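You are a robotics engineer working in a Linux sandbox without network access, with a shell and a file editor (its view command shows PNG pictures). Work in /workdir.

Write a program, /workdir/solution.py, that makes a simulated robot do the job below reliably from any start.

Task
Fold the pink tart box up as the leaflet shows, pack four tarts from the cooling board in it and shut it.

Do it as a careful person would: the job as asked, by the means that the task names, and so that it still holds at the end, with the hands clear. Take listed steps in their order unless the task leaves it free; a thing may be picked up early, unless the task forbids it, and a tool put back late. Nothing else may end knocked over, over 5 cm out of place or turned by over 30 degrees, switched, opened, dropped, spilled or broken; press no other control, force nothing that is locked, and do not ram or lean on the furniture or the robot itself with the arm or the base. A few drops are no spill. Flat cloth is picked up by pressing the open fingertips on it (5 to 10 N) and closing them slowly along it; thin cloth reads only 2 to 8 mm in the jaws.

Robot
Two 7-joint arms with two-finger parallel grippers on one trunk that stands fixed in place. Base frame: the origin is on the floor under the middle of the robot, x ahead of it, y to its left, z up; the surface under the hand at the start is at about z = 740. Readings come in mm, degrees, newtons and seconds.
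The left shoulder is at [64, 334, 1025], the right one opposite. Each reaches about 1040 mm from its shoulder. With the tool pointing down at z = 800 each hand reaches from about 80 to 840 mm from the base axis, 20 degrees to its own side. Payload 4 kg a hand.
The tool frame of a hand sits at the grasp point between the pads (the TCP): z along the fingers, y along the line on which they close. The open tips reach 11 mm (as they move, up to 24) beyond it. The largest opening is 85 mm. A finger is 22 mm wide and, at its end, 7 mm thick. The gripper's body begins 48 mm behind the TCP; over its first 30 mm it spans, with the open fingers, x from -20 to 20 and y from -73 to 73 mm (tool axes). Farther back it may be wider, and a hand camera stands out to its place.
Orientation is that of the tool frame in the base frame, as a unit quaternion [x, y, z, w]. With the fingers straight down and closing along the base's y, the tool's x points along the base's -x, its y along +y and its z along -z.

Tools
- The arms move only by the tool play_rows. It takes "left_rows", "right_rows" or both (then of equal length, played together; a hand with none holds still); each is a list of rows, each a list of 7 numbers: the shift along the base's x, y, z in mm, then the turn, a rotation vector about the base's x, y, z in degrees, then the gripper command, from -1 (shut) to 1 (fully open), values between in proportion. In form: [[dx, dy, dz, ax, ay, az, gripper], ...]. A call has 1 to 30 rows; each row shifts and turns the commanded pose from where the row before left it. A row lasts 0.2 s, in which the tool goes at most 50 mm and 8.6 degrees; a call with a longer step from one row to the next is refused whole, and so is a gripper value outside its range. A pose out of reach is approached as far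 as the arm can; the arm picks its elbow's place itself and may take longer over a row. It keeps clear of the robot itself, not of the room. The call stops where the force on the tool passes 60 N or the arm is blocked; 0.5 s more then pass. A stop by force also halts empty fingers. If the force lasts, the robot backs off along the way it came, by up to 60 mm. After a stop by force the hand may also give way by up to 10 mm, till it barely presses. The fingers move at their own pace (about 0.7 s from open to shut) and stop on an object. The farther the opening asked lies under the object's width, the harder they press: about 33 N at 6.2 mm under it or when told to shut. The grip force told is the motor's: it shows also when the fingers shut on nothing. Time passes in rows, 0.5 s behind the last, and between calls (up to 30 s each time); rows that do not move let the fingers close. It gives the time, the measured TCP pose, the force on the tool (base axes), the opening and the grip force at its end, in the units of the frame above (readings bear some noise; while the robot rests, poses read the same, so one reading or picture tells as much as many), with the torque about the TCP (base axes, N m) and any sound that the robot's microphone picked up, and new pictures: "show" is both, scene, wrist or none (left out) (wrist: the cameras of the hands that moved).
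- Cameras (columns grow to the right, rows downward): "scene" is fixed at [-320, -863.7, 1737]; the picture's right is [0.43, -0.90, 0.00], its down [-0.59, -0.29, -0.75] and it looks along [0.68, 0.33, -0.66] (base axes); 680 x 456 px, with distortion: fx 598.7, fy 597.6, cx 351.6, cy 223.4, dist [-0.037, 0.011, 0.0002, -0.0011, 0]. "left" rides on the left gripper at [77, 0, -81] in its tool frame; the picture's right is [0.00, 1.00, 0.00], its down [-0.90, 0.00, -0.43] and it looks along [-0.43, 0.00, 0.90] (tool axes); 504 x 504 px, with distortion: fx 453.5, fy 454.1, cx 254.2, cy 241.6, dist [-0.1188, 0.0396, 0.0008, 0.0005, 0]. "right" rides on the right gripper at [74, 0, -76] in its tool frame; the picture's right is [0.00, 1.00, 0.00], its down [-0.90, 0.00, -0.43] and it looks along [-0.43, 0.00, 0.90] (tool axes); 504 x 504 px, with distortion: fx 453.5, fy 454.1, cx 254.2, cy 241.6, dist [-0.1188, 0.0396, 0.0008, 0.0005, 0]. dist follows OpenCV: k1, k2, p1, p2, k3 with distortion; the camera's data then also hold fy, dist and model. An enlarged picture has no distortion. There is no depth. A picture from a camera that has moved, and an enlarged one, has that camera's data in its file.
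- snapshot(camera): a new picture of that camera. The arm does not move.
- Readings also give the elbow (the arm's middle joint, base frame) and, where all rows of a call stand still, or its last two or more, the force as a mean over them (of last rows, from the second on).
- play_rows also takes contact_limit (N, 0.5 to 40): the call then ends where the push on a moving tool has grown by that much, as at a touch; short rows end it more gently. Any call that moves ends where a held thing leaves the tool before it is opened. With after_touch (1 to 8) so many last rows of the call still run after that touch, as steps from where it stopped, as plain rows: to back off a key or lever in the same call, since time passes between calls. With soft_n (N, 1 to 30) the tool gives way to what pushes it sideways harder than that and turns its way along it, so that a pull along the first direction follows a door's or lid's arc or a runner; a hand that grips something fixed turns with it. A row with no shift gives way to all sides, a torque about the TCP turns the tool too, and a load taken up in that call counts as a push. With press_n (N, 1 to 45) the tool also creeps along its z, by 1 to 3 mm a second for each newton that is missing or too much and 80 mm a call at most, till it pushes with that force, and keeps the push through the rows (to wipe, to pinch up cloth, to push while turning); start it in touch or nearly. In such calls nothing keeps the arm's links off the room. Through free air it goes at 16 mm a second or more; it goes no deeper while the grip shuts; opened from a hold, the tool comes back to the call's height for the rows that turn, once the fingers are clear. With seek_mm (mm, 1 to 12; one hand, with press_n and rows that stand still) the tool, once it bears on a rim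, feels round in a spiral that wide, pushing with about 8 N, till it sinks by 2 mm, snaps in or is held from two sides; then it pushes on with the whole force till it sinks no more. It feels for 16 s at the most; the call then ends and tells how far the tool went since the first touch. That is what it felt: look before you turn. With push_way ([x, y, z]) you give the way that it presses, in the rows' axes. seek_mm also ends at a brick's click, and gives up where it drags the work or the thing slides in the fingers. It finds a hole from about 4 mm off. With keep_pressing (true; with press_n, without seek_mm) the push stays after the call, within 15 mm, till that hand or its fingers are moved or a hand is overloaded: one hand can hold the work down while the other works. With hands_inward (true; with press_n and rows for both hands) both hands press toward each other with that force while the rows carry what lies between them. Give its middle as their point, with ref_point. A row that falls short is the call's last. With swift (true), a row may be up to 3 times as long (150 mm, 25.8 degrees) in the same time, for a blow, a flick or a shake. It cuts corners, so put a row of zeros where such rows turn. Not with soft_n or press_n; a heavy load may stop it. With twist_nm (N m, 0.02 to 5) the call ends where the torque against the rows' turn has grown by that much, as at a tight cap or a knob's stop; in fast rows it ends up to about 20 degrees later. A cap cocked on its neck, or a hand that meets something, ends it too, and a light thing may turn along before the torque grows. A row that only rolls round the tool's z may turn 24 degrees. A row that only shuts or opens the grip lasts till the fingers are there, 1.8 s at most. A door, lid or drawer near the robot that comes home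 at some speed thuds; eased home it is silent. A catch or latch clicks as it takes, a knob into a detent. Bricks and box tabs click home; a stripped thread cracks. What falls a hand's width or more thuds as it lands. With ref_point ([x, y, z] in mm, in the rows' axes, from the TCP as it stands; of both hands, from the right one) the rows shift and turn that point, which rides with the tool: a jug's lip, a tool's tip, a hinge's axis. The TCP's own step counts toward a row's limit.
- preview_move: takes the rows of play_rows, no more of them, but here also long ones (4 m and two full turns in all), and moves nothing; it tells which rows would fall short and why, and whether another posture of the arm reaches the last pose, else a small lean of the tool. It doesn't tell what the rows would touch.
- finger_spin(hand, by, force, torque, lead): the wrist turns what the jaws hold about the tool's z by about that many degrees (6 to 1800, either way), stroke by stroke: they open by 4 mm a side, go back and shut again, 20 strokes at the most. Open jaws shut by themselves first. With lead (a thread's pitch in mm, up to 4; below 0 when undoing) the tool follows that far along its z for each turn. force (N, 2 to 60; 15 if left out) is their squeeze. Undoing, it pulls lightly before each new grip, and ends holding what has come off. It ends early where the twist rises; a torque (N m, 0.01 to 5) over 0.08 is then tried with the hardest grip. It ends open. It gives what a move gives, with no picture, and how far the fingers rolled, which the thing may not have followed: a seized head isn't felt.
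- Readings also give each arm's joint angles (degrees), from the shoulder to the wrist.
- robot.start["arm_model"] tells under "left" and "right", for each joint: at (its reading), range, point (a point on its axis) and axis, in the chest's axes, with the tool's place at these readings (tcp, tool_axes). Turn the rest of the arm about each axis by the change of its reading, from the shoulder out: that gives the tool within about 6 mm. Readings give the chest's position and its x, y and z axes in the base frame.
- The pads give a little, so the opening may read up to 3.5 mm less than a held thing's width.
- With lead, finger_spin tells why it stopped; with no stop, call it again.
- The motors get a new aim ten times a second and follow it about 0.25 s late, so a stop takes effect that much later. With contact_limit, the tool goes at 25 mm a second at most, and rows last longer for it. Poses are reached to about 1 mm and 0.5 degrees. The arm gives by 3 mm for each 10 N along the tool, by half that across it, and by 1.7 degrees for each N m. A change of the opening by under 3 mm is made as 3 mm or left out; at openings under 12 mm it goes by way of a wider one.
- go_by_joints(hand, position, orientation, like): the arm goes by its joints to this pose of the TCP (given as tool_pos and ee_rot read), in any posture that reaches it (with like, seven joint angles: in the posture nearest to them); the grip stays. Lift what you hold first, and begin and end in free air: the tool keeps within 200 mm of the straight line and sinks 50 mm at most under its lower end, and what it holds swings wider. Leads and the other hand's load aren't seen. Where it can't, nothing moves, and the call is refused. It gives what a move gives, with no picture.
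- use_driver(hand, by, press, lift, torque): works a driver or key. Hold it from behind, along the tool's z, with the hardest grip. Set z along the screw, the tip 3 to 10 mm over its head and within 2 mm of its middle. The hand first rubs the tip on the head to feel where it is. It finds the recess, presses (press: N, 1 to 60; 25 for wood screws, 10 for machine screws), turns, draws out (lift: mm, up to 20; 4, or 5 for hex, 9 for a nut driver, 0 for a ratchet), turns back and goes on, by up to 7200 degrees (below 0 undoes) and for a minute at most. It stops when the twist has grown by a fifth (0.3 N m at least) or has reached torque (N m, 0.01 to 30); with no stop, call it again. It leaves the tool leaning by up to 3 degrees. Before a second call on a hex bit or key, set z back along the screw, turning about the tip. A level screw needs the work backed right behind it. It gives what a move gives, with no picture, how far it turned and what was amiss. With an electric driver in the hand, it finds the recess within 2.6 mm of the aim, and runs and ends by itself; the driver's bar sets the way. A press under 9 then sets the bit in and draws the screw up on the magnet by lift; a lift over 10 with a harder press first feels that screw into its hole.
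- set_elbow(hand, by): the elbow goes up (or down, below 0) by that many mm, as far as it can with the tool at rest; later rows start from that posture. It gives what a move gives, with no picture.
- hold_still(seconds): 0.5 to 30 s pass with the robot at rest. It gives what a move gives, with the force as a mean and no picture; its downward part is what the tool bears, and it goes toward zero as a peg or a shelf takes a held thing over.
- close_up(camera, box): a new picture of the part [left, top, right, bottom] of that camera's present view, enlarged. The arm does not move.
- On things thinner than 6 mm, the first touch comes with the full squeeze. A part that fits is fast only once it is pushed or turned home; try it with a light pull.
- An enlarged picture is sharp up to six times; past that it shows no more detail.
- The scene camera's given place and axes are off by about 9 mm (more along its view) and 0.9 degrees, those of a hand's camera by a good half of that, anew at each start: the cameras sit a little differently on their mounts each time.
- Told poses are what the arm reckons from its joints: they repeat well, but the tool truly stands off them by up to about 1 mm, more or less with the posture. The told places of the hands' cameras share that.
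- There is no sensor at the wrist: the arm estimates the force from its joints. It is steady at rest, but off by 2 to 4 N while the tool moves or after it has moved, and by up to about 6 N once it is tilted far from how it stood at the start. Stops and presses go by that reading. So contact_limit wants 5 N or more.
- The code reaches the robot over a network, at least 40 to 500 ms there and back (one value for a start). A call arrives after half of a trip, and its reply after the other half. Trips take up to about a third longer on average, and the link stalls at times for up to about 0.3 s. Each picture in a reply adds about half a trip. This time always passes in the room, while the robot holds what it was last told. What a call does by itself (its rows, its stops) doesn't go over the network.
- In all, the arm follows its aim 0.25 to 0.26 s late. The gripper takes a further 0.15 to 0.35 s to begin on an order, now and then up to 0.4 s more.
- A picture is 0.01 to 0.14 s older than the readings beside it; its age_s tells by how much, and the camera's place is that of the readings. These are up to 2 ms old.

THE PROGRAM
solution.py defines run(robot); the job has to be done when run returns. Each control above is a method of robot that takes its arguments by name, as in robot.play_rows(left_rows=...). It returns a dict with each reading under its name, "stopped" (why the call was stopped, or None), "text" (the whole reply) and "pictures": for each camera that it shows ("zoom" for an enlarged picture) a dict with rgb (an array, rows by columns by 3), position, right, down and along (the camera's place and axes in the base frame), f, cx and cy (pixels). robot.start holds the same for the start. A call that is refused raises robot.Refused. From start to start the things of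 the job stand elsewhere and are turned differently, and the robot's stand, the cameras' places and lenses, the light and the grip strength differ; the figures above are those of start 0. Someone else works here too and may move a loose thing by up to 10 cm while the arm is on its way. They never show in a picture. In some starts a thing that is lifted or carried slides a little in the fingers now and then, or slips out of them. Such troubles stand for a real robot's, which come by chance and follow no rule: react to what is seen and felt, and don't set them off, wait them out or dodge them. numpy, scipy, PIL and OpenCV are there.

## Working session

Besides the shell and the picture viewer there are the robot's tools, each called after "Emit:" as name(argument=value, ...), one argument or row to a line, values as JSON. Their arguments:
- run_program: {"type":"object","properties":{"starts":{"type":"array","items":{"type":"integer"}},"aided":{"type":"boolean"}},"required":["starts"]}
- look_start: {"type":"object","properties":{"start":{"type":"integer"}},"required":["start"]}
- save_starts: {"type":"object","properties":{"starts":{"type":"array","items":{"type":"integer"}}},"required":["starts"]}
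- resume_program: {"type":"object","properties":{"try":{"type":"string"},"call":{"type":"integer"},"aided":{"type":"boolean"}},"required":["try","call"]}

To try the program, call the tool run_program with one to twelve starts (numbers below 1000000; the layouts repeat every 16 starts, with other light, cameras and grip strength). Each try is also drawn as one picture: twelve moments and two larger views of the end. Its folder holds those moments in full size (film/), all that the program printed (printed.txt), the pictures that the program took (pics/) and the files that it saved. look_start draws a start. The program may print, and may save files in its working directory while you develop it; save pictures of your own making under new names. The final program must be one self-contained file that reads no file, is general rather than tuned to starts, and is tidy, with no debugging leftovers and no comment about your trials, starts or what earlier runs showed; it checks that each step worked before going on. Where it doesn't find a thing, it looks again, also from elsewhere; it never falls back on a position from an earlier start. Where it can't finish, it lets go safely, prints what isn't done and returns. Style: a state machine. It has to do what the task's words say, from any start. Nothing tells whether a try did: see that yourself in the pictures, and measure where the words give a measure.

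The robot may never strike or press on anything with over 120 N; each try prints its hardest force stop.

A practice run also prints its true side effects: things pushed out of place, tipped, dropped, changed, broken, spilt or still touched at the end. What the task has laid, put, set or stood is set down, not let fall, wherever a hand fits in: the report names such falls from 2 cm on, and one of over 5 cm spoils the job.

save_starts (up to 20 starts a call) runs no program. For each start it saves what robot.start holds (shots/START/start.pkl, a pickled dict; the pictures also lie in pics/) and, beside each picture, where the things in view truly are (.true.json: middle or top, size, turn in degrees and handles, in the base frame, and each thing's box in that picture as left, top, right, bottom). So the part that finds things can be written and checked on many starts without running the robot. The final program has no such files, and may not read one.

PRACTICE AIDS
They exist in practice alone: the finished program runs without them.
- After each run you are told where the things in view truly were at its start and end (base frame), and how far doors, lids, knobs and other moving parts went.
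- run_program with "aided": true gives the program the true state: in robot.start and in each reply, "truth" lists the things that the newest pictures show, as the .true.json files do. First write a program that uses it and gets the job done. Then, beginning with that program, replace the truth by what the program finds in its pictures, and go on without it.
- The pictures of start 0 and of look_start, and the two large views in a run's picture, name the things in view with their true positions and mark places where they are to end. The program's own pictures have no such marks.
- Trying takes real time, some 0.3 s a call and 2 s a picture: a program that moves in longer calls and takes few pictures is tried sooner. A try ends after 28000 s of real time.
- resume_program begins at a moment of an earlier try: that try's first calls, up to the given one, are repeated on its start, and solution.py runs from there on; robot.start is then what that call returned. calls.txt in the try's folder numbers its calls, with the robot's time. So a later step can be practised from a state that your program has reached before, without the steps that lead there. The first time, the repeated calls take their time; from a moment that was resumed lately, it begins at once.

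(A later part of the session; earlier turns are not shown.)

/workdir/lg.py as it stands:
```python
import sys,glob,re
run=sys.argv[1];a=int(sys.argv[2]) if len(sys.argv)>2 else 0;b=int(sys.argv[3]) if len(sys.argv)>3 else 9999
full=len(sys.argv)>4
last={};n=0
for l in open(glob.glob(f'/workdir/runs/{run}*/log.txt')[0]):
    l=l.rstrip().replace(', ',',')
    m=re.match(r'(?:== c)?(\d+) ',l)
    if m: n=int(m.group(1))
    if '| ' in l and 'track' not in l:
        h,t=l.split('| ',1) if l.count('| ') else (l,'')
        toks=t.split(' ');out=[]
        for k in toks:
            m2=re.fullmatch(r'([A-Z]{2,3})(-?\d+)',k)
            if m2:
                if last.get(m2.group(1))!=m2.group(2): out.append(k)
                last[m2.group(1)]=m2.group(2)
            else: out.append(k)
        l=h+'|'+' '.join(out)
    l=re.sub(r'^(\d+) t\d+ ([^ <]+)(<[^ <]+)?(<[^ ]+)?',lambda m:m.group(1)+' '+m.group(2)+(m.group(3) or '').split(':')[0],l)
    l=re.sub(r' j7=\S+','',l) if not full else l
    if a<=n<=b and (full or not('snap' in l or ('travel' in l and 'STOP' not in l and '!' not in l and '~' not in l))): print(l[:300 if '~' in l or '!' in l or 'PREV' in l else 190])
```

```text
truly, parts that move: pink tart box right back ear turns from 90 (shut) to 0 (open) degrees: 0 at the start, -63.8 to 156.5 on the way, 89.4 at the end; pink tart box right side turns from 90 (shut) to 0 (open) degrees: 0 at the start, 0 to 156 on the way, 90.3 at the end; pink tart box right lid wing turns from 90 (shut) to 0 (open) degrees: 0 at the start, 0 to 161.7 on the way, 95.4 at the end; pink tart box back wall turns from 90 (shut) to 0 (open) degrees: -0 at the start, -0 to 90.6 on the way, 87 at the end; pink tart box lid turns from 90 (shut) to 0 (open) degrees: 0 at the start, -2.4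 to 92.6 on the way, 92.6 at the end; pink tart box right front ear turns from 90 (shut) to 0 (open) degrees: -0 at the start, -63.8 to 143.4 on the way, 89.6 at the end; pink tart box left back ear turns from 90 (shut) to 0 (open) degrees: 0 at the start, -68.3 to 156.4 on the way, 89.3 at the end; pink tart box lid flap turns from 90 (shut) to 0 (open) degrees: 0 at the start, -0.1 to 107.3 on the way, 86.8 at the end
end c496 t916 real 745s err[-0.7, -0.9, 0.8] -0.2 LW99/96 | FW89 WT82 IW97 BW87 LID93 FL87 LS90 LBE89 LFE90 LW96 RS90 RBE89 RFE90 RW95

start 41: the program ran to its end; ended at 906 s after 488 calls; force stops 0; side effects: none; picture: runs/072_start41/film.png
truly, at the start (base frame, mm): pink tart box middle [602.0, -534.0, 741.0], turned 83.0 degrees; tart middle [844.0, -305.0, 759.0], turned -88.0 degrees; pink tart box inside top [601.0, -534.0, 743.0], turned 83.0 degrees; tart middle [792.0, -147.0, 759.0], turned -162.0 degrees; tart middle [818.0, -226.0, 759.0], turned -125.0 degrees; tart middle [870.0, -383.0, 759.0], turned -51.0 degrees; pink tart box lid middle [403.0, -509.0, 741.0], turned to 0.0 degrees (shut 90.0, open 0.0); pink tart box lid flap middle [310.0, -498.0, 741.0], turned to 0.0 degrees (shut 90.0, open 0.0); pink tart box left lid wing middle [389.0, -597.0, 741.0], turned to 0.0 degrees (shut 90.0, open 0.0); pink tart box right lid wing middle [411.0, -421.0, 741.0], turned to 0.0 degrees (shut 90.0, open 0.0); pink tart box back wall middle [500.0, -521.0, 741.0], turned to -0.0 degrees (shut 90.0, open 0.0); pink tart box left back ear middle [488.0, -619.0, 741.0], turned to 0.0 degrees (shut 90.0, open 0.0); crate end middle [322.0, -767.0, 810.0], turned -135.0 degrees; pink tart box right back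 ear middle [513.0, -424.0, 741.0], turned to 0.0 degrees (shut 90.0, open 0.0); juice strainer middle [711.0, 117.0, 753.0], turned -45.0 degrees; crate end middle [296.0, -793.0, 810.0], turned -135.0 degrees
truly, at the end (base frame, mm): pink tart box middle [557.0, -350.0, 741.0], turned 135.0 degrees; pink tart box inside top [556.0, -351.0, 743.0], turned 135.0 degrees; pink tart box right side middle [503.0, -296.0, 763.0], turned to 90.3 degrees (shut 90.0, open 0.0); pink tart box right lid wing middle [504.0, -303.0, 768.0], turned to 95.0 degrees (shut 90.0, open 0.0); pink tart box wall top middle [613.0, -295.0, 785.0], turned to 83.6 degrees (shut 90.0, open 0.0); pink tart box lid flap middle [607.0, -301.0, 767.0], turned to 86.3 degrees (shut 90.0, open 0.0); pink tart box inner wall middle [610.0, -297.0, 764.0], turned to 95.4 degrees (shut 90.0, open 0.0); pink tart box front wall middle [615.0, -292.0, 763.0], turned to 89.3 degrees (shut 90.0, open 0.0); pink tart box lid middle [552.0, -355.0, 784.0], turned to 93.1 degrees (shut 90.0, open 0.0); pink tart box back wall middle [499.0, -408.0, 763.0], turned to 87.1 degrees (shut 90.0, open 0.0); pink tart box left back ear middle [538.0, -442.0, 763.0], turned to 89.3 degrees (shut 90.0, open 0.0); pink tart box left lid wing middle [604.0, -403.0, 768.0], turned to 96.0 degrees (shut 90.0, open 0.0); pink tart box left side middle [611.0, -404.0, 763.0], turned to 89.8 degrees (shut 90.0, open 0.0); crate end middle [322.0, -767.0, 810.0], turned -135.0 degrees; crate end middle [296.0, -793.0, 810.0], turned -135.0 degrees; cross divider middle [269.0, -820.0, 781.0], turned -135.0 degrees
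truly, parts that move: pink tart box lid turns from 90 (shut) to 0 (open) degrees: 0 at the start, -2.5 to 93.1 on the way, 93.1 at the end; pink tart box lid flap turns from 90 (shut) to 0 (open) degrees: 0 at the start, 0 to 107.7 on the way, 86.3 at the end; pink tart box left lid wing turns from 90 (shut) to 0 (open) degrees: 0 at the start, 0 to 163.2 on the way, 96 at the end; pink tart box right lid wing turns from 90 (shut) to 0 (open) degrees: 0 at the start, -0.2 to 161.5 on the way, 95 at the end; pink tart box back wall turns from 90 (shut) to 0 (open) degrees: -0 at the start, -0 to 90.6 on the way, 87.1 at the end; pink tart box left back ear turns from 90 (shut) to 0 (open) degrees: 0 at the start, -68 to 157.4 on the way, 89.3 at the end; pink tart box right back ear turns from 90 (shut) to 0 (open) degrees: 0 at the start, -59 to 156.4 on the way, 89.4 at the end; pink tart box left side turns from 90 (shut) to 0 (open) degrees: 0 at the start, -0.1 to 157.4 on the way, 89.8 at the end
end c488 t906 real 766s err[-0.6, -1.6, 0.8] 0.2 WT80/84 LBE92/89 | FW89 WT84 IW95 BW87 LID93 FL86 LS90 LBE89 LFE90 LW96 RS90 RBE89 RFE90 RW95

start 43: the program ran to its end; ended at 1079 s after 492 calls; force stops 0; side effects: none; picture: runs/072_start43/film.png
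truly, at the start (base frame, mm): pink tart box middle [570.0, -336.0, 741.0], turned 132.0 degrees; tart middle [784.0, -108.0, 759.0], turned -164.0 degrees; pink tart box inside top [569.0, -338.0, 743.0], turned 132.0 degrees; tart middle [806.0, -188.0, 759.0], turned -127.0 degrees; tart middle [828.0, -268.0, 759.0], turned -90.0 degrees; tart middle [851.0, -348.0, 759.0], turned -53.0 degrees; pink tart box back wall middle [493.0, -405.0, 741.0], turned to -0.0 degrees (shut 90.0, open 0.0); pink tart box lid middle [420.0, -470.0, 741.0], turned to 0.0 degrees (shut 90.0, open 0.0); pink tart box right back ear middle [429.0, -332.0, 741.0], turned to 0.0 degrees (shut 90.0, open 0.0); pink tart box right lid wing middle [359.0, -406.0, 741.0], turned to 0.0 degrees (shut 90.0, open 0.0); pink tart box left back ear middle [559.0, -478.0, 741.0], turned to 0.0 degrees (shut 90.0, open 0.0); pink tart box left lid wing middle [477.0, -538.0, 741.0], turned to 0.0 degrees (shut 90.0, open 0.0); pink tart box lid flap middle [350.0, -533.0, 741.0], turned to 0.0 degrees (shut 90.0, open 0.0); pink tart box right side middle [505.0, -263.0, 741.0], turned to 0.0 degrees (shut 90.0, open 0.0); pink tart box left side middle [636.0, -410.0, 741.0], turned to 0.0 degrees (shut 90.0, open 0.0); pink tart box front wall middle [648.0, -268.0, 741.0], turned to -0.0 degrees (shut 90.0, open 0.0)
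truly, at the end (base frame, mm): pink tart box middle [534.0, -300.0, 741.0], turned 135.0 degrees; pink tart box inside top [533.0, -301.0, 743.0], turned 135.0 degrees; pink tart box right side middle [480.0, -246.0, 763.0], turned to 90.2 degrees (shut 90.0, open 0.0); pink tart box right lid wing middle [481.0, -253.0, 768.0], turned to 95.6 degrees (shut 90.0, open 0.0); pink tart box wall top middle [590.0, -245.0, 785.0], turned to 80.7 degrees (shut 90.0, open 0.0); pink tart box lid flap middle [584.0, -251.0, 767.0], turned to 86.4 degrees (shut 90.0, open 0.0); pink tart box inner wall middle [587.0, -248.0, 764.0], turned to 98.2 degrees (shut 90.0, open 0.0); pink tart box front wall middle [592.0, -243.0, 763.0], turned to 89.4 degrees (shut 90.0, open 0.0); pink tart box lid middle [529.0, -305.0, 784.0], turned to 93.0 degrees (shut 90.0, open 0.0); pink tart box right back ear middle [441.0, -319.0, 763.0], turned to 89.4 degrees (shut 90.0, open 0.0); pink tart box back wall middle [475.0, -358.0, 763.0], turned to 87.1 degrees (shut 90.0, open 0.0); pink tart box left back ear middle [515.0, -392.0, 763.0], turned to 89.4 degrees (shut 90.0, open 0.0); pink tart box left lid wing middle [580.0, -353.0, 768.0], turned to 96.1 degrees (shut 90.0, open 0.0); pink tart box left side middle [587.0, -354.0, 763.0], turned to 90.5 degrees (shut 90.0, open 0.0); crate end middle [287.0, -731.0, 810.0], turned -135.0 degrees; crate end middle [260.0, -758.0, 810.0], turned -135.0 degrees
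truly, parts that move: pink tart box back wall turns from 90 (shut) to 0 (open) degrees: -0 at the start, -0.2 to 90.6 on the way, 87.1 at the end; pink tart box lid turns from 90 (shut) to 0 (open) degrees: 0 at the start, -2.4 to 93 on the way, 93 at the end; pink tart box right back ear turns from 90 (shut) to 0 (open) degrees: 0 at the start, -61.5 to 155.4 on the way, 89.4 at the end; pink tart box right lid wing turns from 90 (shut) to 0 (open) degrees: 0 at the start, 0 to 161.5 on the way, 95.6 at the end; pink tart box left back ear turns from 90 (shut) to 0 (open) degrees: 0 at the start, -66.9 to 158 on the way, 89.4 at the end; pink tart box left lid wing turns from 90 (shut) to 0 (open) degrees: 0 at the start, 0 to 162 on the way, 96.1 at the end; pink tart box lid flap turns from 90 (shut) to 0 (open) degrees: 0 at the start, 0 to 106.7 on the way, 86.4 at the end; pink tart box right side turns from 90 (shut) to 0 (open) degrees: 0 at the start, 0 to 155.3 on the way, 90.2 at the end
c396 pick_tart: the tart is not in the fingers
end c492 t1078 real 774s err[-0.4, -1.9, 0.7] 0.2 IW96/98 LBE93/89 | FW89 WT81 IW98 BW87 LID93 FL86 LS90 LBE89 LFE90 LW96 RS90 RBE89 RFE90 RW96

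start 44: the program ran to its end; ended at 1114 s after 476 calls; force stops 0; side effects: none; picture: runs/072_start44/film.png
truly, at the start (base frame, mm): pink tart box middle [617.0, -430.0, 741.0], turned 94.0 degrees; tart middle [976.0, -312.0, 759.0], turned 48.0 degrees; pink tart box inside top [615.0, -430.0, 743.0], turned 94.0 degrees; tart middle [791.0, -145.0, 759.0], turned 159.0 degrees; tart middle [852.0, -201.0, 759.0], turned 122.0 degrees; tart middle [914.0, -257.0, 759.0], turned 85.0 degrees; pink tart box back wall middle [514.0, -437.0, 741.0], turned to -0.0 degrees (shut 90.0, open 0.0); pink tart box right back ear middle [508.0, -340.0, 741.0], turned to 0.0 degrees (shut 90.0, open 0.0); pink tart box lid middle [416.0, -444.0, 741.0], turned to 0.0 degrees (shut 90.0, open 0.0); pink tart box right lid wing middle [407.0, -356.0, 741.0], turned to 0.0 degrees (shut 90.0, open 0.0); pink tart box right side middle [610.0, -332.0, 741.0], turned to 0.0 degrees (shut 90.0, open 0.0); pink tart box left back ear middle [522.0, -535.0, 741.0], turned to 0.0 degrees (shut 90.0, open 0.0); pink tart box left lid wing middle [420.0, -533.0, 741.0], turned to 0.0 degrees (shut 90.0, open 0.0); pink tart box lid flap middle [323.0, -451.0, 741.0], turned to 0.0 degrees (shut 90.0, open 0.0); pink tart box left side middle [624.0, -528.0, 741.0], turned to 0.0 degrees (shut 90.0, open 0.0); pink tart box front wall middle [720.0, -423.0, 741.0], turned to -0.0 degrees (shut 90.0, open 0.0)
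truly, at the end (base frame, mm): pink tart box middle [583.0, -323.0, 741.0], turned 135.0 degrees; pink tart box inside top [581.0, -324.0, 743.0], turned 135.0 degrees; pink tart box right side middle [529.0, -268.0, 763.0], turned to 90.2 degrees (shut 90.0, open 0.0); pink tart box right lid wing middle [530.0, -276.0, 767.0], turned to 96.5 degrees (shut 90.0, open 0.0); pink tart box wall top middle [639.0, -268.0, 785.0], turned to 83.8 degrees (shut 90.0, open 0.0); pink tart box lid flap middle [633.0, -273.0, 766.0], turned to 86.0 degrees (shut 90.0, open 0.0); pink tart box inner wall middle [636.0, -270.0, 764.0], turned to 95.2 degrees (shut 90.0, open 0.0); pink tart box front wall middle [641.0, -265.0, 763.0], turned to 89.3 degrees (shut 90.0, open 0.0); pink tart box lid middle [578.0, -328.0, 784.0], turned to 93.5 degrees (shut 90.0, open 0.0); pink tart box right back ear middle [490.0, -341.0, 763.0], turned to 89.4 degrees (shut 90.0, open 0.0); pink tart box back wall middle [524.0, -381.0, 763.0], turned to 87.1 degrees (shut 90.0, open 0.0); crate end middle [393.0, -696.0, 810.0], turned -135.0 degrees; pink tart box left back ear middle [563.0, -415.0, 763.0], turned to 89.3 degrees (shut 90.0, open 0.0); pink tart box left lid wing middle [629.0, -376.0, 767.0], turned to 96.1 degrees (shut 90.0, open 0.0); pink tart box left side middle [636.0, -377.0, 763.0], turned to 90.0 degrees (shut 90.0, open 0.0); crate end middle [366.0, -723.0, 810.0], turned -135.0 degrees
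truly, parts that move: pink tart box back wall turns from 90 (shut) to 0 (open) degrees: -0 at the start, -0 to 90.6 on the way, 87.1 at the end; pink tart box right back ear turns from 90 (shut) to 0 (open) degrees: 0 at the start, -65 to 156.1 on the way, 89.4 at the end; pink tart box lid turns from 90 (shut) to 0 (open) degrees: 0 at the start, -2.5 to 93.5 on the way, 93.5 at the end; pink tart box right lid wing turns from 90 (shut) to 0 (open) degrees: 0 at the start, -0.1 to 163.7 on the way, 96.5 at the end; pink tart box right side turns from 90 (shut) to 0 (open) degrees: 0 at the start, 0 to 156.4 on the way, 90.2 at the end; pink tart box left back ear turns from 90 (shut) to 0 (open) degrees: 0 at the start, -65 to 158.8 on the way, 89.3 at the end; pink tart box left lid wing turns from 90 (shut) to 0 (open) degrees: 0 at the start, 0 to 164 on the way, 96.1 at the end; pink tart box lid flap turns from 90 (shut) to 0 (open) degrees: 0 at the start, 0 to 108.1 on the way, 86 at the end
end c476 t1114 real 780s err[-0.7, -1.7, 0.8] 0.5 WT80/84 LID91/94 LBE93/89 LW99/96 | FW89 WT84 IW95 BW87 LID94 FL86 LS90 LBE89 LFE90 LW96 RS90 RBE89 RFE90 RW96

start 46: the program ran to its end; ended at 846 s after 462 calls; force stops 0; side effects: none; picture: runs/072_start46/film.png
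truly, at the start (base frame, mm): pink tart box middle [633.0, -370.0, 741.0], turned 139.0 degrees; tart middle [720.0, -148.0, 759.0], turned 171.0 degrees; pink tart box inside top [632.0, -371.0, 743.0], turned 139.0 degrees; tart middle [936.0, -274.0, 759.0], turned 60.0 degrees; tart middle [792.0, -190.0, 759.0], turned 134.0 degrees; tart middle [864.0, -232.0, 759.0], turned 97.0 degrees; pink tart box right lid wing middle [432.0, -465.0, 741.0], turned to 0.0 degrees (shut 90.0, open 0.0); pink tart box lid middle [500.0, -522.0, 741.0], turned to 0.0 degrees (shut 90.0, open 0.0); pink tart box right back ear middle [492.0, -383.0, 741.0], turned to 0.0 degrees (shut 90.0, open 0.0); pink tart box back wall middle [565.0, -448.0, 741.0], turned to -0.0 degrees (shut 90.0, open 0.0); pink tart box lid flap middle [439.0, -592.0, 741.0], turned to 0.0 degrees (shut 90.0, open 0.0); pink tart box left lid wing middle [565.0, -582.0, 741.0], turned to 0.0 degrees (shut 90.0, open 0.0); pink tart box left back ear middle [639.0, -512.0, 741.0], turned to 0.0 degrees (shut 90.0, open 0.0); pink tart box right side middle [559.0, -305.0, 741.0], turned to 0.0 degrees (shut 90.0, open 0.0); crate end middle [322.0, -696.0, 810.0], turned -135.0 degrees; pink tart box left side middle [707.0, -435.0, 741.0], turned to 0.0 degrees (shut 90.0, open 0.0)
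truly, at the end (base frame, mm): pink tart box middle [538.0, -302.0, 741.0], turned 134.0 degrees; pink tart box inside top [537.0, -303.0, 743.0], turned 134.0 degrees; pink tart box right side middle [484.0, -247.0, 763.0], turned to 90.2 degrees (shut 90.0, open 0.0); pink tart box right lid wing middle [485.0, -254.0, 768.0], turned to 95.1 degrees (shut 90.0, open 0.0); pink tart box wall top middle [594.0, -247.0, 785.0], turned to 82.8 degrees (shut 90.0, open 0.0); pink tart box lid flap middle [588.0, -253.0, 767.0], turned to 86.4 degrees (shut 90.0, open 0.0); pink tart box inner wall middle [591.0, -249.0, 764.0], turned to 96.2 degrees (shut 90.0, open 0.0); pink tart box front wall middle [596.0, -244.0, 763.0], turned to 89.4 degrees (shut 90.0, open 0.0); pink tart box lid middle [533.0, -307.0, 784.0], turned to 93.0 degrees (shut 90.0, open 0.0); pink tart box right back ear middle [445.0, -319.0, 763.0], turned to 89.4 degrees (shut 90.0, open 0.0); pink tart box back wall middle [479.0, -359.0, 763.0], turned to 87.1 degrees (shut 90.0, open 0.0); pink tart box left back ear middle [518.0, -394.0, 763.0], turned to 89.4 degrees (shut 90.0, open 0.0); pink tart box left lid wing middle [584.0, -355.0, 768.0], turned to 95.8 degrees (shut 90.0, open 0.0); pink tart box left side middle [591.0, -356.0, 763.0], turned to 90.4 degrees (shut 90.0, open 0.0); crate end middle [322.0, -696.0, 810.0], turned -135.0 degrees; crate end middle [296.0, -723.0, 810.0], turned -135.0 degrees
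truly, parts that move: pink tart box right lid wing turns from 90 (shut) to 0 (open) degrees: 0 at the start, 0 to 162.8 on the way, 95.1 at the end; pink tart box lid turns from 90 (shut) to 0 (open) degrees: 0 at the start, -2.4 to 93 on the way, 93 at the end; pink tart box right back ear turns from 90 (shut) to 0 (open) degrees: 0 at the start, -62.7 to 155.2 on the way, 89.4 at the end; pink tart box back wall turns from 90 (shut) to 0 (open) degrees: -0 at the start, -0 to 90.6 on the way, 87.1 at the end; pink tart box lid flap turns from 90 (shut) to 0 (open) degrees: 0 at the start, 0 to 108 on the way, 86.4 at the end; pink tart box left lid wing turns from 90 (shut) to 0 (open) degrees: 0 at the start, 0 to 162.8 on the way, 95.8 at the end; pink tart box left back ear turns from 90 (shut) to 0 (open) degrees: 0 at the start, -68 to 160 on the way, 89.4 at the end; pink tart box right side turns from 90 (shut) to 0 (open) degrees: 0 at the start, 0 to 156 on the way, 90.2 at the end
end c462 t846 real 683s err[-0.4, -1.5, 0.8] -0.4 FW87/89 WT80/83 BW90/87 LID90/93 LBE93/89 | FW89 WT83 IW96 BW87 LID93 FL86 LS90 LBE89 LFE90 LW96 RS90 RBE89 RFE90 RW95
```

```bash
cd /workdir; grep "^==\|FAIL" runs/072_start39/log.txt | cut -c1-110; python lg.py 072_start39 276 322 full | cut -c1-260
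```

```text
== c0 t0 find_box err[636.0, -464.0, 0.0] 134.0   | 
== c2 t5 survey err[13.4, 14.9, 0.0] 2.0   | 
== c27 t52 place_box err[0.3, -0.7, 0.9] 0.2  edge 229,224 | 
== c54 t106 calibrate err[-0.2, -0.4, 0.9] 0.0  edge 41,37 | 
== c67 t133 fold_right_side err[-0.3, -0.2, 0.9] -0.1  edge 41,37 | 
== c90 t175 fold_left_side err[-1.0, -0.4, 0.9] -0.6 RBE-40/-32 edge 45,39 | RS91 RBE-32 RFE-32
== c119 t236 fold_back_ears err[-0.5, -0.0, 0.9] 0.3  edge 48,38 | LS93 LBE-36 LFE-36 RS91 RBE-32 RFE-32
== c137 t288 fold_front_ears err[-0.9, -0.0, 0.9] -0.1 RS87/83 edge 49,45 | LS87 LBE92 LFE-36 RS83 RBE92 RFE-3
== c168 t371 roll_front err[-0.8, 0.4, 0.9] -0.2  edge 50,46 | LS87 LBE92 LFE82 RS86 RBE91 RFE83
== c212 t458 fold_back_wall err[-0.8, -0.1, 0.9] -0.0  edge 44,40 | FW89 WT85 IW94 LS90 LBE92 LFE90 RS90 RBE91
== c233 t499 fold_lid err[-1.2, -0.9, 0.9] -0.6 BW42/36 LID-11/0 edge 43,45 | FW89 WT85 IW94 BW36 LS90 LBE92 L
== c282 t592 fold_right_wing err[-1.3, -1.0, 0.9] -0.1 BW7/0 LID-9/0 edge 47,48 | FW89 WT85 IW94 FL62 LS90 LBE
FAILURE fold_right_wing the left arm stopped: out of reach
== c304 t635 fold_right_wing err[-1.5, -0.6, 0.9] -0.4 LID-5/0 FL64/62 edge 43,41 | FW89 WT85 IW94 BW4 FL62 LS
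FAILURE fold_right_wing the left arm stopped: out of reach
== c324 t678 fold_right_wing err[-1.4, -0.6, 0.9] -0.4 LID-4/0 edge 44,41 | FW89 WT85 IW94 BW4 FL62 LS90 LBE92
FAILURE fold_right_wing the left arm stopped: out of reach
== c344 t722 fold_right_wing err[-0.9, -0.4, 0.9] -0.3 BW2/5 edge 44,41 | FW89 WT85 IW94 BW5 FL62 LS90 LBE92 L
== c371 t786 raise_lid err[-1.8, 0.5, 0.9] -0.5 BW2/5 edge 44,42 | FW89 WT85 IW94 BW5 FL62 LS90 LBE92 LFE90 LW
FAILURE raise_lid the left arm stopped: stopped in row 2 (left hand): the arm was blocked (forearm on the robo
== c390 t819 raise_lid err[-1.3, 0.2, 0.9] -0.4 BW2/6 edge 45,43 | FW89 WT85 IW94 BW6 FL62 LS90 LBE92 LFE90 LW
FAILURE raise_lid the left arm stopped: out of reach
== c405 t846 raise_lid err[-0.7, 0.3, 0.9] 0.5 BW2/6 edge 45,44 | FW89 WT85 IW94 BW6 FL62 LS90 LBE92 LFE90 LW9
FAILURE raise_lid the left arm stopped: out of reach
== c421 t874 raise_lid err[-0.6, 0.6, 0.9] 0.3 BW2/6 edge 45,44 | FW89 WT85 IW94 BW6 FL62 LS90 LBE92 LFE90 LW9
FAILURE raise_lid the left arm stopped: out of reach
276 overfold:1216<lift_by_edge R3 tip[-19.7,276.9,27.8] F[-1.3,1.8,2.0] w0.0g16.1 j7=-37/32/22/126/-26/27/-56,el642 |box[-2.9,-4.7] -0.1
277 wait:647<overfold L0 tip[-14.7,174.2,10.7] F[7.3,-4.0,27.5] w0.0g15.9 j7=74/72/2/50/5/13/-9,el414 |box[-2.9,-4.7] -0.1 FL108
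278 overfold:1219<lift_by_edge R6 tip[-19.0,337.4,65.9] F[-0.1,0.2,-0.6] w0.0g21.1 j7=-44/27/26/122/-21/35/-50,el657 |box[-2.9,-4.7] -0.1 FL62
279 rise:807<lift_by_edge R4 tip[-19.6,337.3,165.8] F[-0.4,0.1,-0.1] w0.0g20.8 j7=-37/16/33/114/-11/53/-60,el688 |box[-2.9,-4.7] -0.1
280 lift_elbow:798<travel R0 tip[-19.4,337.8,165.0] F[-0.7,-0.3,-0.3] w0.0g21.0 j7=-37/16/33/114/-11/53/-60,el688 |box[-2.9,-4.7] -0.1 !right hand out of reach,approached as far as the arm can: row 1
281 travel:763<look R13 tip[-65.1,275.3,212.7] F[-0.3,0.7,-0.1] w84.7g0.0 j7=-41/16/14/104/-4/60/11,el688 |box[-3.6,-4.0] -0.1
282 look:1078<working_on snap right |box[-3.6,-4.0] -0.1
   track True 0.95 0.8s err[-1.3,-1.0,0.9] -0.1  | est FL64
== c282 t592 fold_right_wing err[-1.3,-1.0,0.9] -0.1 BW7/0 LID-9/0 edge 47,48 |
283 rise:807<park L4 tip[-3.2,176.0,80.4] F[3.0,2.2,0.1] w0.0g17.3 j7=73/66/0/50/5/22/-8,el459 |box[3.7,-3.1] -1.1 BW2
284 travel:763<park L8 tip[175.7,-69.9,130.9] F[4.0,0.3,0.5] w0.0g17.4 j7=84/36/25/108/1/1/-24,el625 |box[3.7,-3.1] -1.1
285 travel:763<look R3 tip[-64.6,214.8,212.7] F[-0.2,-0.6,-0.9] w84.7g0.2 j7=-34/16/11/104/-4/60/1,el690 |box[3.7,-3.1] -1.1
286 look:1078<hold snap right |box[3.7,-3.1] -1.1
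   track True 0.88 0.2s err[-0.1,-1.1,0.9] -0.3 BW6/2 LID-5/0 | est
288 travel:763<approach R4 tip[-8.9,215.6,93.8] F[-0.7,-0.0,-0.3] w0.0g20.0 j7=-36/24/8/116/-5/48/2,el667 |box[-0.1,-1.1] -0.3
289 touches:721<press_down R2 tip[-9.3,215.0,7.2] F[-0.6,-0.3,1.2] w0.0g20.1 j7=-38/36/6/120/-8/32/4,el625 |box[-0.1,-1.1] -0.3
290 press_down:1196<hold R6 tip[-9.7,214.9,3.9] F[6.0,1.4,35.1] w0.0g15.7 j7=-38/36/6/121/-8/31/5,el623 |box[-0.1,-1.1] -0.3 BW3
291 press_down:1198<hold R3 tip[-9.7,214.9,3.9] F[2.3,1.2,33.4] w0.0g16.3 j7=-38/36/6/121/-8/30/5,el624 |box[-0.1,-1.1] -0.3
292 travel:763<look L7 tip[123.2,185.7,193.9] F[3.0,1.5,-1.2] w85.1g0.1 j7=78/44/0/79/8/12/-9,el590 |box[-0.1,-1.1] -0.3 ~ARMS 34
293 look:1078<fold_right_wing snap left |box[-0.1,-1.1] -0.3
   track True 0.92 0.2s err[-1.5,-0.6,0.9] -0.4 LID-5/0 FL64/62 | est
294 reaches:773<approach PREVIEW left hand would fall short: row 3,4 (row 3: the arm would meet the robot's body; short by 30.0 mm and 0.0 degrees; another posture of the arm reaches the last pose)
295 travel:763<park L8 tip[183.3,-70.5,142.1] F[2.6,1.4,0.2] w85.1g0.0 j7=83/35/24/109/1/1/-23,el628 |box[-1.5,-0.6] -0.4
296 reaches:773<approach PREVIEW left hand would fall short: row 5,6 (row 5: the arm would meet the robot's body; short by 31.0 mm and 0.0 degrees; another posture of the arm reaches the last pose)
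297 straighten:792<approach L0 tip[184.0,-70.1,142.6] F[3.6,0.7,-1.2] w85.1g0.1 j7=66/34/-0/109/-89/-13/72,el635 |box[-1.5,-0.6] -0.4
298 travel:763<approach L8 tip[139.6,195.2,57.8] F[3.7,1.0,-0.9] w0.0g21.6 j7=66/57/-23/91/-41/-24/51,el515 |box[-1.5,-0.6] -0.4 ~ARMS 35
299 lift_from_below:1250<fold L3 tip[130.1,194.7,-28.3] F[3.2,1.1,0.7] w0.0g21.4 j7=63/69/-27/88/-31/-30/48,el438 |box[-1.5,-0.6] -0.4 !left hand out of reach,approached as far as the arm can: row 3 (row 3: the arm would meet the robot's body; short by 4.0 mm 
FAILURE fold_right_wing the left arm stopped: out of reach
300 withdraw:1812<recover L4 tip[170.3,172.0,9.9] F[2.8,0.3,-1.6] w0.0g20.8 j7=61/62/-29/99/-30/-35/45,el483 |box[-1.5,-0.6] -0.4
301 rise:807<withdraw L5 tip[170.6,172.4,184.6] F[1.5,-0.1,0.5] w0.0g21.4 j7=72/38/-11/97/-59/-10/61,el617 |box[-1.5,-0.6] -0.4 ~ARMS 25
302 rise:807<withdraw R5 tip[-7.2,215.5,162.7] F[0.8,0.6,-0.3] w0.0g19.9 j7=-35/17/10/112/-4/60/1,el687 |box[-1.5,-0.6] -0.4 BW4 ~ARMS 26
303 travel:763<park R3 tip[-20.9,235.8,246.4] F[-0.3,-2.2,0.3] w0.0g20.4 j7=-35/6/11/107/-1/67/1,el703 |box[-1.5,-0.6] -0.4 ~ARMS 25
304 travel:763<park L7 tip[174.8,-70.5,131.2] F[2.1,0.3,0.2] w0.0g20.6 j7=78/34/17/109/-90/-4/70,el632 |box[-1.5,-0.6] -0.4
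== c304 t635 fold_right_wing err[-1.5,-0.6,0.9] -0.4 LID-5/0 FL64/62 edge 43,41 |
305 travel:763<look R3 tip[-64.4,214.4,212.5] F[-1.1,-2.0,-0.5] w85.1g0.0 j7=-34/15/10/105/-3/60/-0,el691 |box[-1.5,-0.6] -0.4
306 look:1078<hold snap right |box[-1.5,-0.6] -0.4
   track True 0.75 0.8s err[-0.5,-1.1,0.9] -0.0 LID-3/0 RW65/0 | est RW65
308 travel:763<approach R4 tip[-8.8,215.5,94.8] F[-0.1,-0.0,0.6] w0.0g21.0 j7=-36/24/9/117/-6/47/3,el669 |box[-0.5,-1.1] -0.0
309 touches:721<press_down R2 tip[-9.2,214.9,7.2] F[0.1,0.2,0.5] w0.0g20.8 j7=-37/36/7/121/-9/31/5,el626 |box[-0.5,-1.1] -0.0
310 press_down:1196<hold R6 tip[-9.7,214.9,3.7] F[5.4,1.4,34.0] w0.0g16.2 j7=-37/36/7/122/-9/30/5,el624 |box[-1.3,-0.4] -0.0
311 press_down:1198<hold R3 tip[-9.7,215.0,3.7] F[2.4,0.9,33.1] w0.0g16.5 j7=-37/36/7/122/-9/29/5,el625 |box[-1.3,-0.4] -0.0
312 travel:763<look L8 tip[122.3,185.6,194.6] F[3.4,2.0,-0.6] w85.1g0.0 j7=62/47/-30/78/-116/-22/129,el572 |box[-1.3,-0.4] -0.0 ~ARMS 35
313 look:1078<fold_right_wing snap left |box[-1.3,-0.4] -0.0
   track True 0.93 0.8s err[-2.1,0.1,0.9] -0.4 LID-4/0 | est RW0
314 reaches:773<approach PREVIEW left hand would fall short: row 3,4 (row 3: the arm would meet the robot's body; short by 30.0 mm and 0.0 degrees; another posture of the arm reaches the last pose)
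315 travel:763<park L7 tip[183.2,-71.1,141.3] F[1.7,0.3,-1.3] w85.1g0.0 j7=71/34/7/109/-88/-10/70,el634 |box[-2.1,0.1] -0.4
316 reaches:773<approach PREVIEW left hand would fall short: row 5,6 (row 5: the arm would meet the robot's body; short by 31.0 mm and 0.0 degrees; another posture of the arm reaches the last pose)
317 straighten:792<approach L0 tip[183.7,-71.2,141.8] F[2.2,1.9,-0.8] w85.1g0.0 j7=66/34/-1/108/92/14/-108,el635 |box[-2.1,0.1] -0.4
318 travel:763<approach L8 tip[140.1,195.6,57.5] F[3.5,1.6,-0.6] w0.0g21.1 j7=66/57/-24/92/140/24/-130,el515 |box[-2.1,0.1] -0.4 ~ARMS 36
319 lift_from_below:1250<fold L3 tip[130.3,195.4,-28.1] F[3.2,1.3,-1.0] w0.0g21.1 j7=64/69/-27/87/149/30/-132,el439 |box[-2.1,0.1] -0.4 ~ARMS 50 !left hand out of reach,approached as far as the arm can: row 3 (row 3: the arm would meet the robot's body; short 
FAILURE fold_right_wing the left arm stopped: out of reach
320 withdraw:1812<recover L4 tip[169.6,171.8,10.0] F[3.2,2.8,-1.0] w0.0g20.4 j7=61/62/-29/99/150/34/-134,el483 |box[-2.1,0.1] -0.4
321 rise:807<withdraw L5 tip[170.3,172.0,185.0] F[3.4,1.9,-1.8] w0.0g20.9 j7=73/38/-10/97/120/10/-119,el618 |box[-2.1,0.1] -0.4 ~ARMS 26
322 rise:807<withdraw R5 tip[-7.0,216.2,163.2] F[1.1,-0.8,0.2] w0.0g21.1 j7=-34/16/11/112/-4/59/0,el688 |box[-1.4,-0.6] -0.4 ~ARMS 26
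```

```bash
cd /workdir && python lg.py 072_start39 344 392 full | cut -c1-250 | grep -v "track\|snap"; cat clear.py | head -60
```

```text
344 travel:763<park L7 tip[175.0,-69.2,132.8] F[0.6,-1.1,-2.6] w0.0g20.7 j7=74/34/11/108/-96/-8/77,el634 |box[-0.9,-0.4] -0.3
== c344 t722 fold_right_wing err[-0.9,-0.4,0.9] -0.3 BW2/5 edge 44,41 |
345 travel:763<look R3 tip[-64.8,215.2,210.1] F[-0.1,-0.5,-0.1] w76.3g0.0 j7=-32/15/13/105/-4/60/1,el691 |box[-0.9,-0.4] -0.3
348 travel:763<approach R4 tip[-9.7,214.8,93.7] F[-0.6,0.3,0.3] w0.0g20.3 j7=-33/24/12/117/-7/47/3,el668 |box[0.3,-0.5] 0.4
349 touches:721<press_down R2 tip[-8.5,215.6,7.2] F[0.9,-1.2,-0.9] w0.0g20.3 j7=-36/36/9/121/-10/32/6,el625 |box[0.3,-0.5] 0.4
350 press_down:1196<hold R6 tip[-8.5,215.5,3.9] F[6.8,1.4,35.2] w0.0g16.0 j7=-36/36/8/122/-11/30/7,el624 |box[-0.5,0.2] 0.4
351 press_down:1198<hold R3 tip[-8.6,215.5,3.9] F[3.9,0.8,34.1] w0.0g16.1 j7=-36/36/8/122/-11/30/7,el625 |box[-0.5,0.2] 0.4
352 travel:763<look L7 tip[123.1,185.3,193.7] F[3.3,0.7,-0.1] w84.7g0.1 j7=61/47/-31/79/-116/-22/129,el572 |box[-0.5,0.2] 0.4 ~ARMS 37
354 reaches:773<approach PREVIEW left hand would fall short: row 3 (row 3: the arm would meet the robot's body; short by 23.0 mm and 0.0 degrees; another posture of the arm reaches the last pose)
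355 lift_elbow:798<travel L0 tip[123.8,184.4,194.6] F[3.7,1.1,-2.1] w84.7g0.1 j7=70/44/-13/80/-144/-14/149,el588 |box[-1.4,0.6] -0.0 !left hand out of reach,approached as far as the arm can: row 1
356 travel:763<park L7 tip[181.9,-70.0,140.1] F[3.2,0.7,-0.2] w84.7g0.1 j7=82/35/24/109/-139/-0/118,el627 |box[-1.4,0.6] -0.0
357 reaches:773<approach PREVIEW left hand would fall short: row 5 (row 5: the arm would meet the robot's body; short by 24.0 mm and 0.0 degrees; another posture of the arm reaches the last pose)
358 straighten:792<approach L0 tip[181.8,-69.4,139.7] F[3.3,2.4,0.2] w84.7g0.0 j7=65/34/-2/108/94/14/-109,el633 |box[-1.4,0.6] -0.0
359 travel:763<approach L8 tip[145.4,194.8,69.2] F[3.4,1.5,-0.6] w0.0g20.1 j7=66/55/-24/93/138/23/-127,el526 |box[-1.4,0.6] -0.0 ~ARMS 36
360 lift_from_below:1250<fold L3 tip[135.7,194.6,-20.4] F[4.4,1.8,-2.9] w0.0g21.2 j7=62/68/-29/89/150/31/-131,el444 |box[-1.4,0.6] -0.0 ~ARMS 50
361 touches:721<lift_from_below L1 tip[105.9,195.1,-20.5] F[4.1,2.1,1.0] w0.0g21.0 j7=62/69/-27/83/147/26/-128,el437 |box[-1.4,0.6] -0.0
362 overfold:1213<lift_from_below L22 tip[41.7,197.3,25.3] F[8.2,2.3,2.4] w0.0g21.1 j7=66/66/-16/71/134/10/-122,el455 |box[-1.4,0.6] -0.0 RW149
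363 overfold:1216<lift_from_below L3 tip[39.7,197.1,22.9] F[6.7,2.3,1.9] w0.0g21.3 j7=66/67/-17/70/135/10/-122,el452 |box[-1.4,0.6] -0.0 RW156
364 overfold:1216<lift_from_below L3 tip[38.1,197.1,21.2] F[7.8,2.7,2.0] w0.0g20.9 j7=66/67/-16/70/134/10/-121,el450 |box[-1.4,0.6] -0.0 RW160
365 overfold:1216<lift_from_below L3 tip[38.1,197.2,21.4] F[6.2,3.9,2.1] w0.0g20.8 j7=66/67/-17/70/135/10/-121,el450 |box[-1.4,0.6] -0.0
366 overfold:1216<lift_from_below L3 tip[38.1,197.2,21.4] F[6.2,3.9,2.2] w0.0g21.0 j7=66/67/-17/70/135/10/-121,el450 |box[-1.4,0.6] -0.0
367 wait:647<overfold L0 tip[38.0,197.1,21.4] F[6.2,3.9,2.1] w0.0g20.4 j7=66/67/-17/70/135/10/-121,el450 R0 tip[-8.2,215.8,3.8] F[3.2,0.8,33.6] w0.0g15.8 j7=-36/36/8/122/-11/30/7,el624 |box[
368 overfold:1219<lift_from_below L6 tip[107.8,195.7,71.1] F[3.1,1.7,-1.6] w0.0g20.9 j7=66/57/-20/86/136/17/-126,el516 |box[-1.4,0.6] -0.0 RW95
369 rise:807<look L2 tip[107.4,195.6,114.3] F[3.4,1.4,-0.2] w0.0g21.0 j7=70/51/-14/85/128/11/-121,el548 |box[-1.4,0.6] -0.0
370 travel:763<look L3 tip[123.5,185.7,194.2] F[2.8,1.2,-0.6] w85.1g0.0 j7=92/45/26/80/126/-18/-138,el581 |box[-1.4,0.6] -0.0 ~ARMS 35
== c371 t786 raise_lid err[-1.8,0.5,0.9] -0.5 BW2/5 edge 44,42 |
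372 travel:763<park L7 tip[182.6,-70.6,141.6] F[1.5,0.7,-0.7] w85.1g0.0 j7=84/35/25/109/116/-0/-138,el626 |box[-1.8,0.5] -0.5
373 rise:807<look R4 tip[-4.0,216.5,91.9] F[-0.6,-0.1,-0.5] w0.0g20.1 j7=-34/24/12/118/-7/46/4,el668 |box[-1.1,-0.2] -0.5 BW6
374 travel:763<look R8 tip[-65.5,-24.9,213.2] F[-0.1,-0.8,0.4] w85.1g0.1 j7=-5/25/8/90/-4/66/-31,el665 |box[-1.1,-0.2] -0.5
377 travel:763<approach R4 tip[-9.3,-25.2,94.1] F[0.1,0.1,-0.3] w0.0g21.1 j7=-7/33/6/101/-9/54/-28,el639 |box[0.1,0.2] -0.4
378 touches:721<press_down R2 tip[-8.9,-24.9,7.6] F[1.0,-0.8,-0.3] w0.0g21.0 j7=-8/42/4/104/-11/41/-26,el598 |box[0.1,0.2] -0.4
379 press_down:1196<hold R6 tip[-9.3,-25.2,3.9] F[6.6,4.6,34.4] w0.0g16.1 j7=-7/42/4/105/-12/40/-26,el596 |box[-0.6,-0.5] -0.4
380 press_down:1198<hold R3 tip[-9.4,-25.3,3.8] F[4.3,0.5,33.2] w0.0g16.0 j7=-8/42/4/105/-12/39/-26,el598 |box[-0.6,-0.5] -0.4
381 travel:763<look L6 tip[151.1,30.2,169.8] F[1.3,1.9,-0.7] w85.1g0.1 j7=98/41/38/97/134/-10/-163,el599 |box[-0.6,-0.5] -0.4 !left hand out of reach,approached as far as the arm can: row 3 (row 3: the arm would meet the robot's body; short by 8.0 mm
382 travel:763<look L3 tip[139.9,44.7,181.9] F[1.7,-4.4,3.6] w85.1g0.1 j7=99/42/38/94/144/-12/-172,el597 |box[-0.6,-0.5] -0.4 STOP stopped in row 2 (left hand): the arm was blocked (forearm on the robot's body); the commanded pose is now the measured
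FAILURE raise_lid the left arm stopped: stopped in row 2 (left hand): the arm was blocked (forearm on the robot's body); the commanded pose is now the measured one
383 rise:807<withdraw L2 tip[143.8,50.6,187.3] F[6.2,7.3,-5.1] w85.1g0.1 j7=99/41/39/94/144/-13/-172,el600 |box[-1.3,0.2] -0.4
384 rise:807<withdraw R5 tip[-12.1,-25.7,93.2] F[-0.1,-0.0,0.1] w0.0g21.2 j7=-6/32/6/102/-10/52/-28,el641 |box[-1.3,0.2] -0.4 STOP stopped in row 5 (left hand): the arm was blocked (forearm 
385 make_room:1819<recover L3 tip[140.5,44.9,192.9] F[3.1,1.6,-2.4] w85.1g0.0 j7=99/41/40/94/143/-13/-172,el601 |box[-1.3,0.2] -0.4 !left hand out of reach,approached as far as the arm can: row 1 (row 1: the arm would meet the robot's body; short by 
386 rise:807<park R2 tip[-10.7,-24.5,105.6] F[0.8,-0.1,-0.5] w0.0g21.3 j7=-6/31/6/101/-10/54/-28,el646 |box[-1.3,0.2] -0.4
387 travel:763<park R8 tip[-11.3,-5.4,115.7] F[1.6,0.5,-0.2] w0.0g20.8 j7=-7/29/7/103/-9/54/-27,el654 |box[-1.3,0.2] -0.4 STOP stopped in row 2 (left hand): the arm was blocked (forearm on t
388 make_room:1819<recover L3 tip[139.9,44.7,192.9] F[2.1,1.4,-0.3] w85.1g0.0 j7=99/41/40/94/143/-13/-172,el601 |box[-1.3,0.2] -0.4 !left hand out of reach,approached as far as the arm can: row 1 (row 1: the arm would meet the robot's body; short by 
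389 lift_elbow:798<travel L0 tip[139.9,44.7,192.9] F[2.2,1.4,-0.3] w85.1g0.1 j7=99/41/40/94/143/-13/-172,el601 |box[-1.3,0.2] -0.4 !left hand out of reach,approached as far as the arm can: row 1
390 travel:763<park L4 tip[182.9,-69.9,142.2] F[1.5,1.1,-1.7] w85.1g0.0 j7=84/35/26/109/133/-1/-155,el627 |box[-1.3,0.2] -0.4
== c390 t819 raise_lid err[-1.3,0.2,0.9] -0.4 BW2/6 edge 45,43 |
391 travel:763<look R4 tip[-65.3,-25.2,212.8] F[0.1,-0.1,-0.6] w84.7g0.0 j7=-5/25/9/90/-4/66/-30,el664 |box[-1.3,0.2] -0.4
# dev only: rough clearance between the arms
from core import *
def hand_pts(w):
    S=[];h=w/2;tip=tip_length(min(w,85))
    for back in np.arange(4,90,6):
        outer=np.interp(back,(0,37,51,88),(8+h,13+h,30+h*.8,62+h*.26))
        for y in np.arange(outer-7,max(h,0)-1 if back<60 else -1,-9):
            for s in(-1,1):
                for x in((-5,5) if back<45 else(-12,12)): S.append((x,s*y,tip-back,7))
    for z in np.arange(-85,-310,-25): S.append((0,0,z,40 if z>-160 else 44))
    S+=[(75,0,-78,18),(55,0,-90,14),(60,0,-175,22),(-48,10,-85,13),(-48,-10,-85,13),(-48,10,-115,13),(-48,-10,-115,13)]
    return np.array(S,float)
def links(start,side,q):
    m=start['arm_model'][side];P=np.array(m['point'],float);A=np.array(m['axis'],float)
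    for i in range(7):
        R=turn(A[i]*(q[i]-m['at'][i]));P[i+1:]=(P[i+1:]-P[i])@R.T+P[i];A[i+1:]=A[i+1:]@R.T
    P=P+start['chest position'];S=[]
    for a,b,r in((0,1,47),(1,3,46),(3,5,42)):
        S+=[(*(P[a]+(P[b]-P[a])*t),r) for t in np.linspace(0,1,12)]
    return np.array(S)
def place(H,pos,ax): return np.c_[H[:,:3]@ax.T+pos,H[:,3]]
def gap(A,B):
    D=np.linalg.norm(A[:,None,:3]-B[None,:,:3],axis=2)-A[:,None,3]-B[None,:,3]
    i,j=np.unravel_index(D.argmin(),D.shape);return D[i,j],i,j
def report(start,before,after,k):
    out=[];Q=lambda r,h:(vec(*r[h+'_tool_pos']),Rotation.from_quat(r[h+'_ee_rot']).as_matrix())
    H={h:hand_pts(after[h+'_width']) for h in('left','right')}
    for h,o in(('left','right'),('right','left')):
        if h+'_rows' not in k: continue
        other=place(H[o],*Q(after,o));pos,ax=Q(before,h);best=(999,)
        for n,row in enumerate(k[h+'_rows']):
            pos=pos+row[:3];ax=turn(row[3:6])@ax
            g,i,j=gap(place(H[h],pos,ax),other)
            if g<best[0]: best=(g,n,H[h][i,:3].round().astype(int).tolist(),H[o][j,:3].round().astype(int).tolist())
        if best[0]<14: out.append('HANDS %.0f row%d %s %s'%best)
        La={s:links(start,s,after[s+'_joint angles']) for s in H};Ha={s:place(H[s],*Q(after,s)) for s in H}
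        g=min(gap(La[h],La[o])[0],gap(La[h],Ha[o])[0],gap(Ha[h],La[o])[0])
        if g<50: out.append('ARMS %.0f'%g)
    return out
from scipy.spatial import cKDTree
_C=Card()
_g=np.array([(x,y,1.5) for x in np.arange(-122,123,4.) for y in np.arange(-178,315,4.)]);_l=_C.label_at(_g)
_P=np.vstack([_g[_l>0],_C.points*(1,1,0)+(0,0,1.5)]);_O=np.r_[_l[_l>0]-1,_C.owner].astype(int)
def card_gap(state,before,after,k):
    "least gap between the moving hand and the card model along the rows"
    ax,sh=Card.placements(state);T=cKDTree(np.einsum('nij,nj->ni',ax[_O],_P)+sh[_O]);best=(999,)
    for h in('left','right'):
        if h+'_rows' not in k: continue
        pos,R=vec(*before[h+'_tool_pos']),Rotation.from_quat(before[h+'_ee_rot']).as_matrix();Hs=[hand_pts(before[h+'_width']),hand_pts(after[h+'_width'])]
        for n,row in enumerate(k[h+'_rows']):
            for _ in range(4):
                pos=pos+np.array(row[:3])/4;R=turn(np.array(row[3:6])/4)@R
                for H in Hs:
                    Q=place(H,pos,R);d,i=T.query(Q[:,:3]);d=d-Q[:,3]-1.5;j=d.argmin()
                    if d[j]<best[0]: best=(d[j],n,list(PANELS)[_O[i[j]]],H[j,:3].round().astype(int).tolist())
    return best
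```

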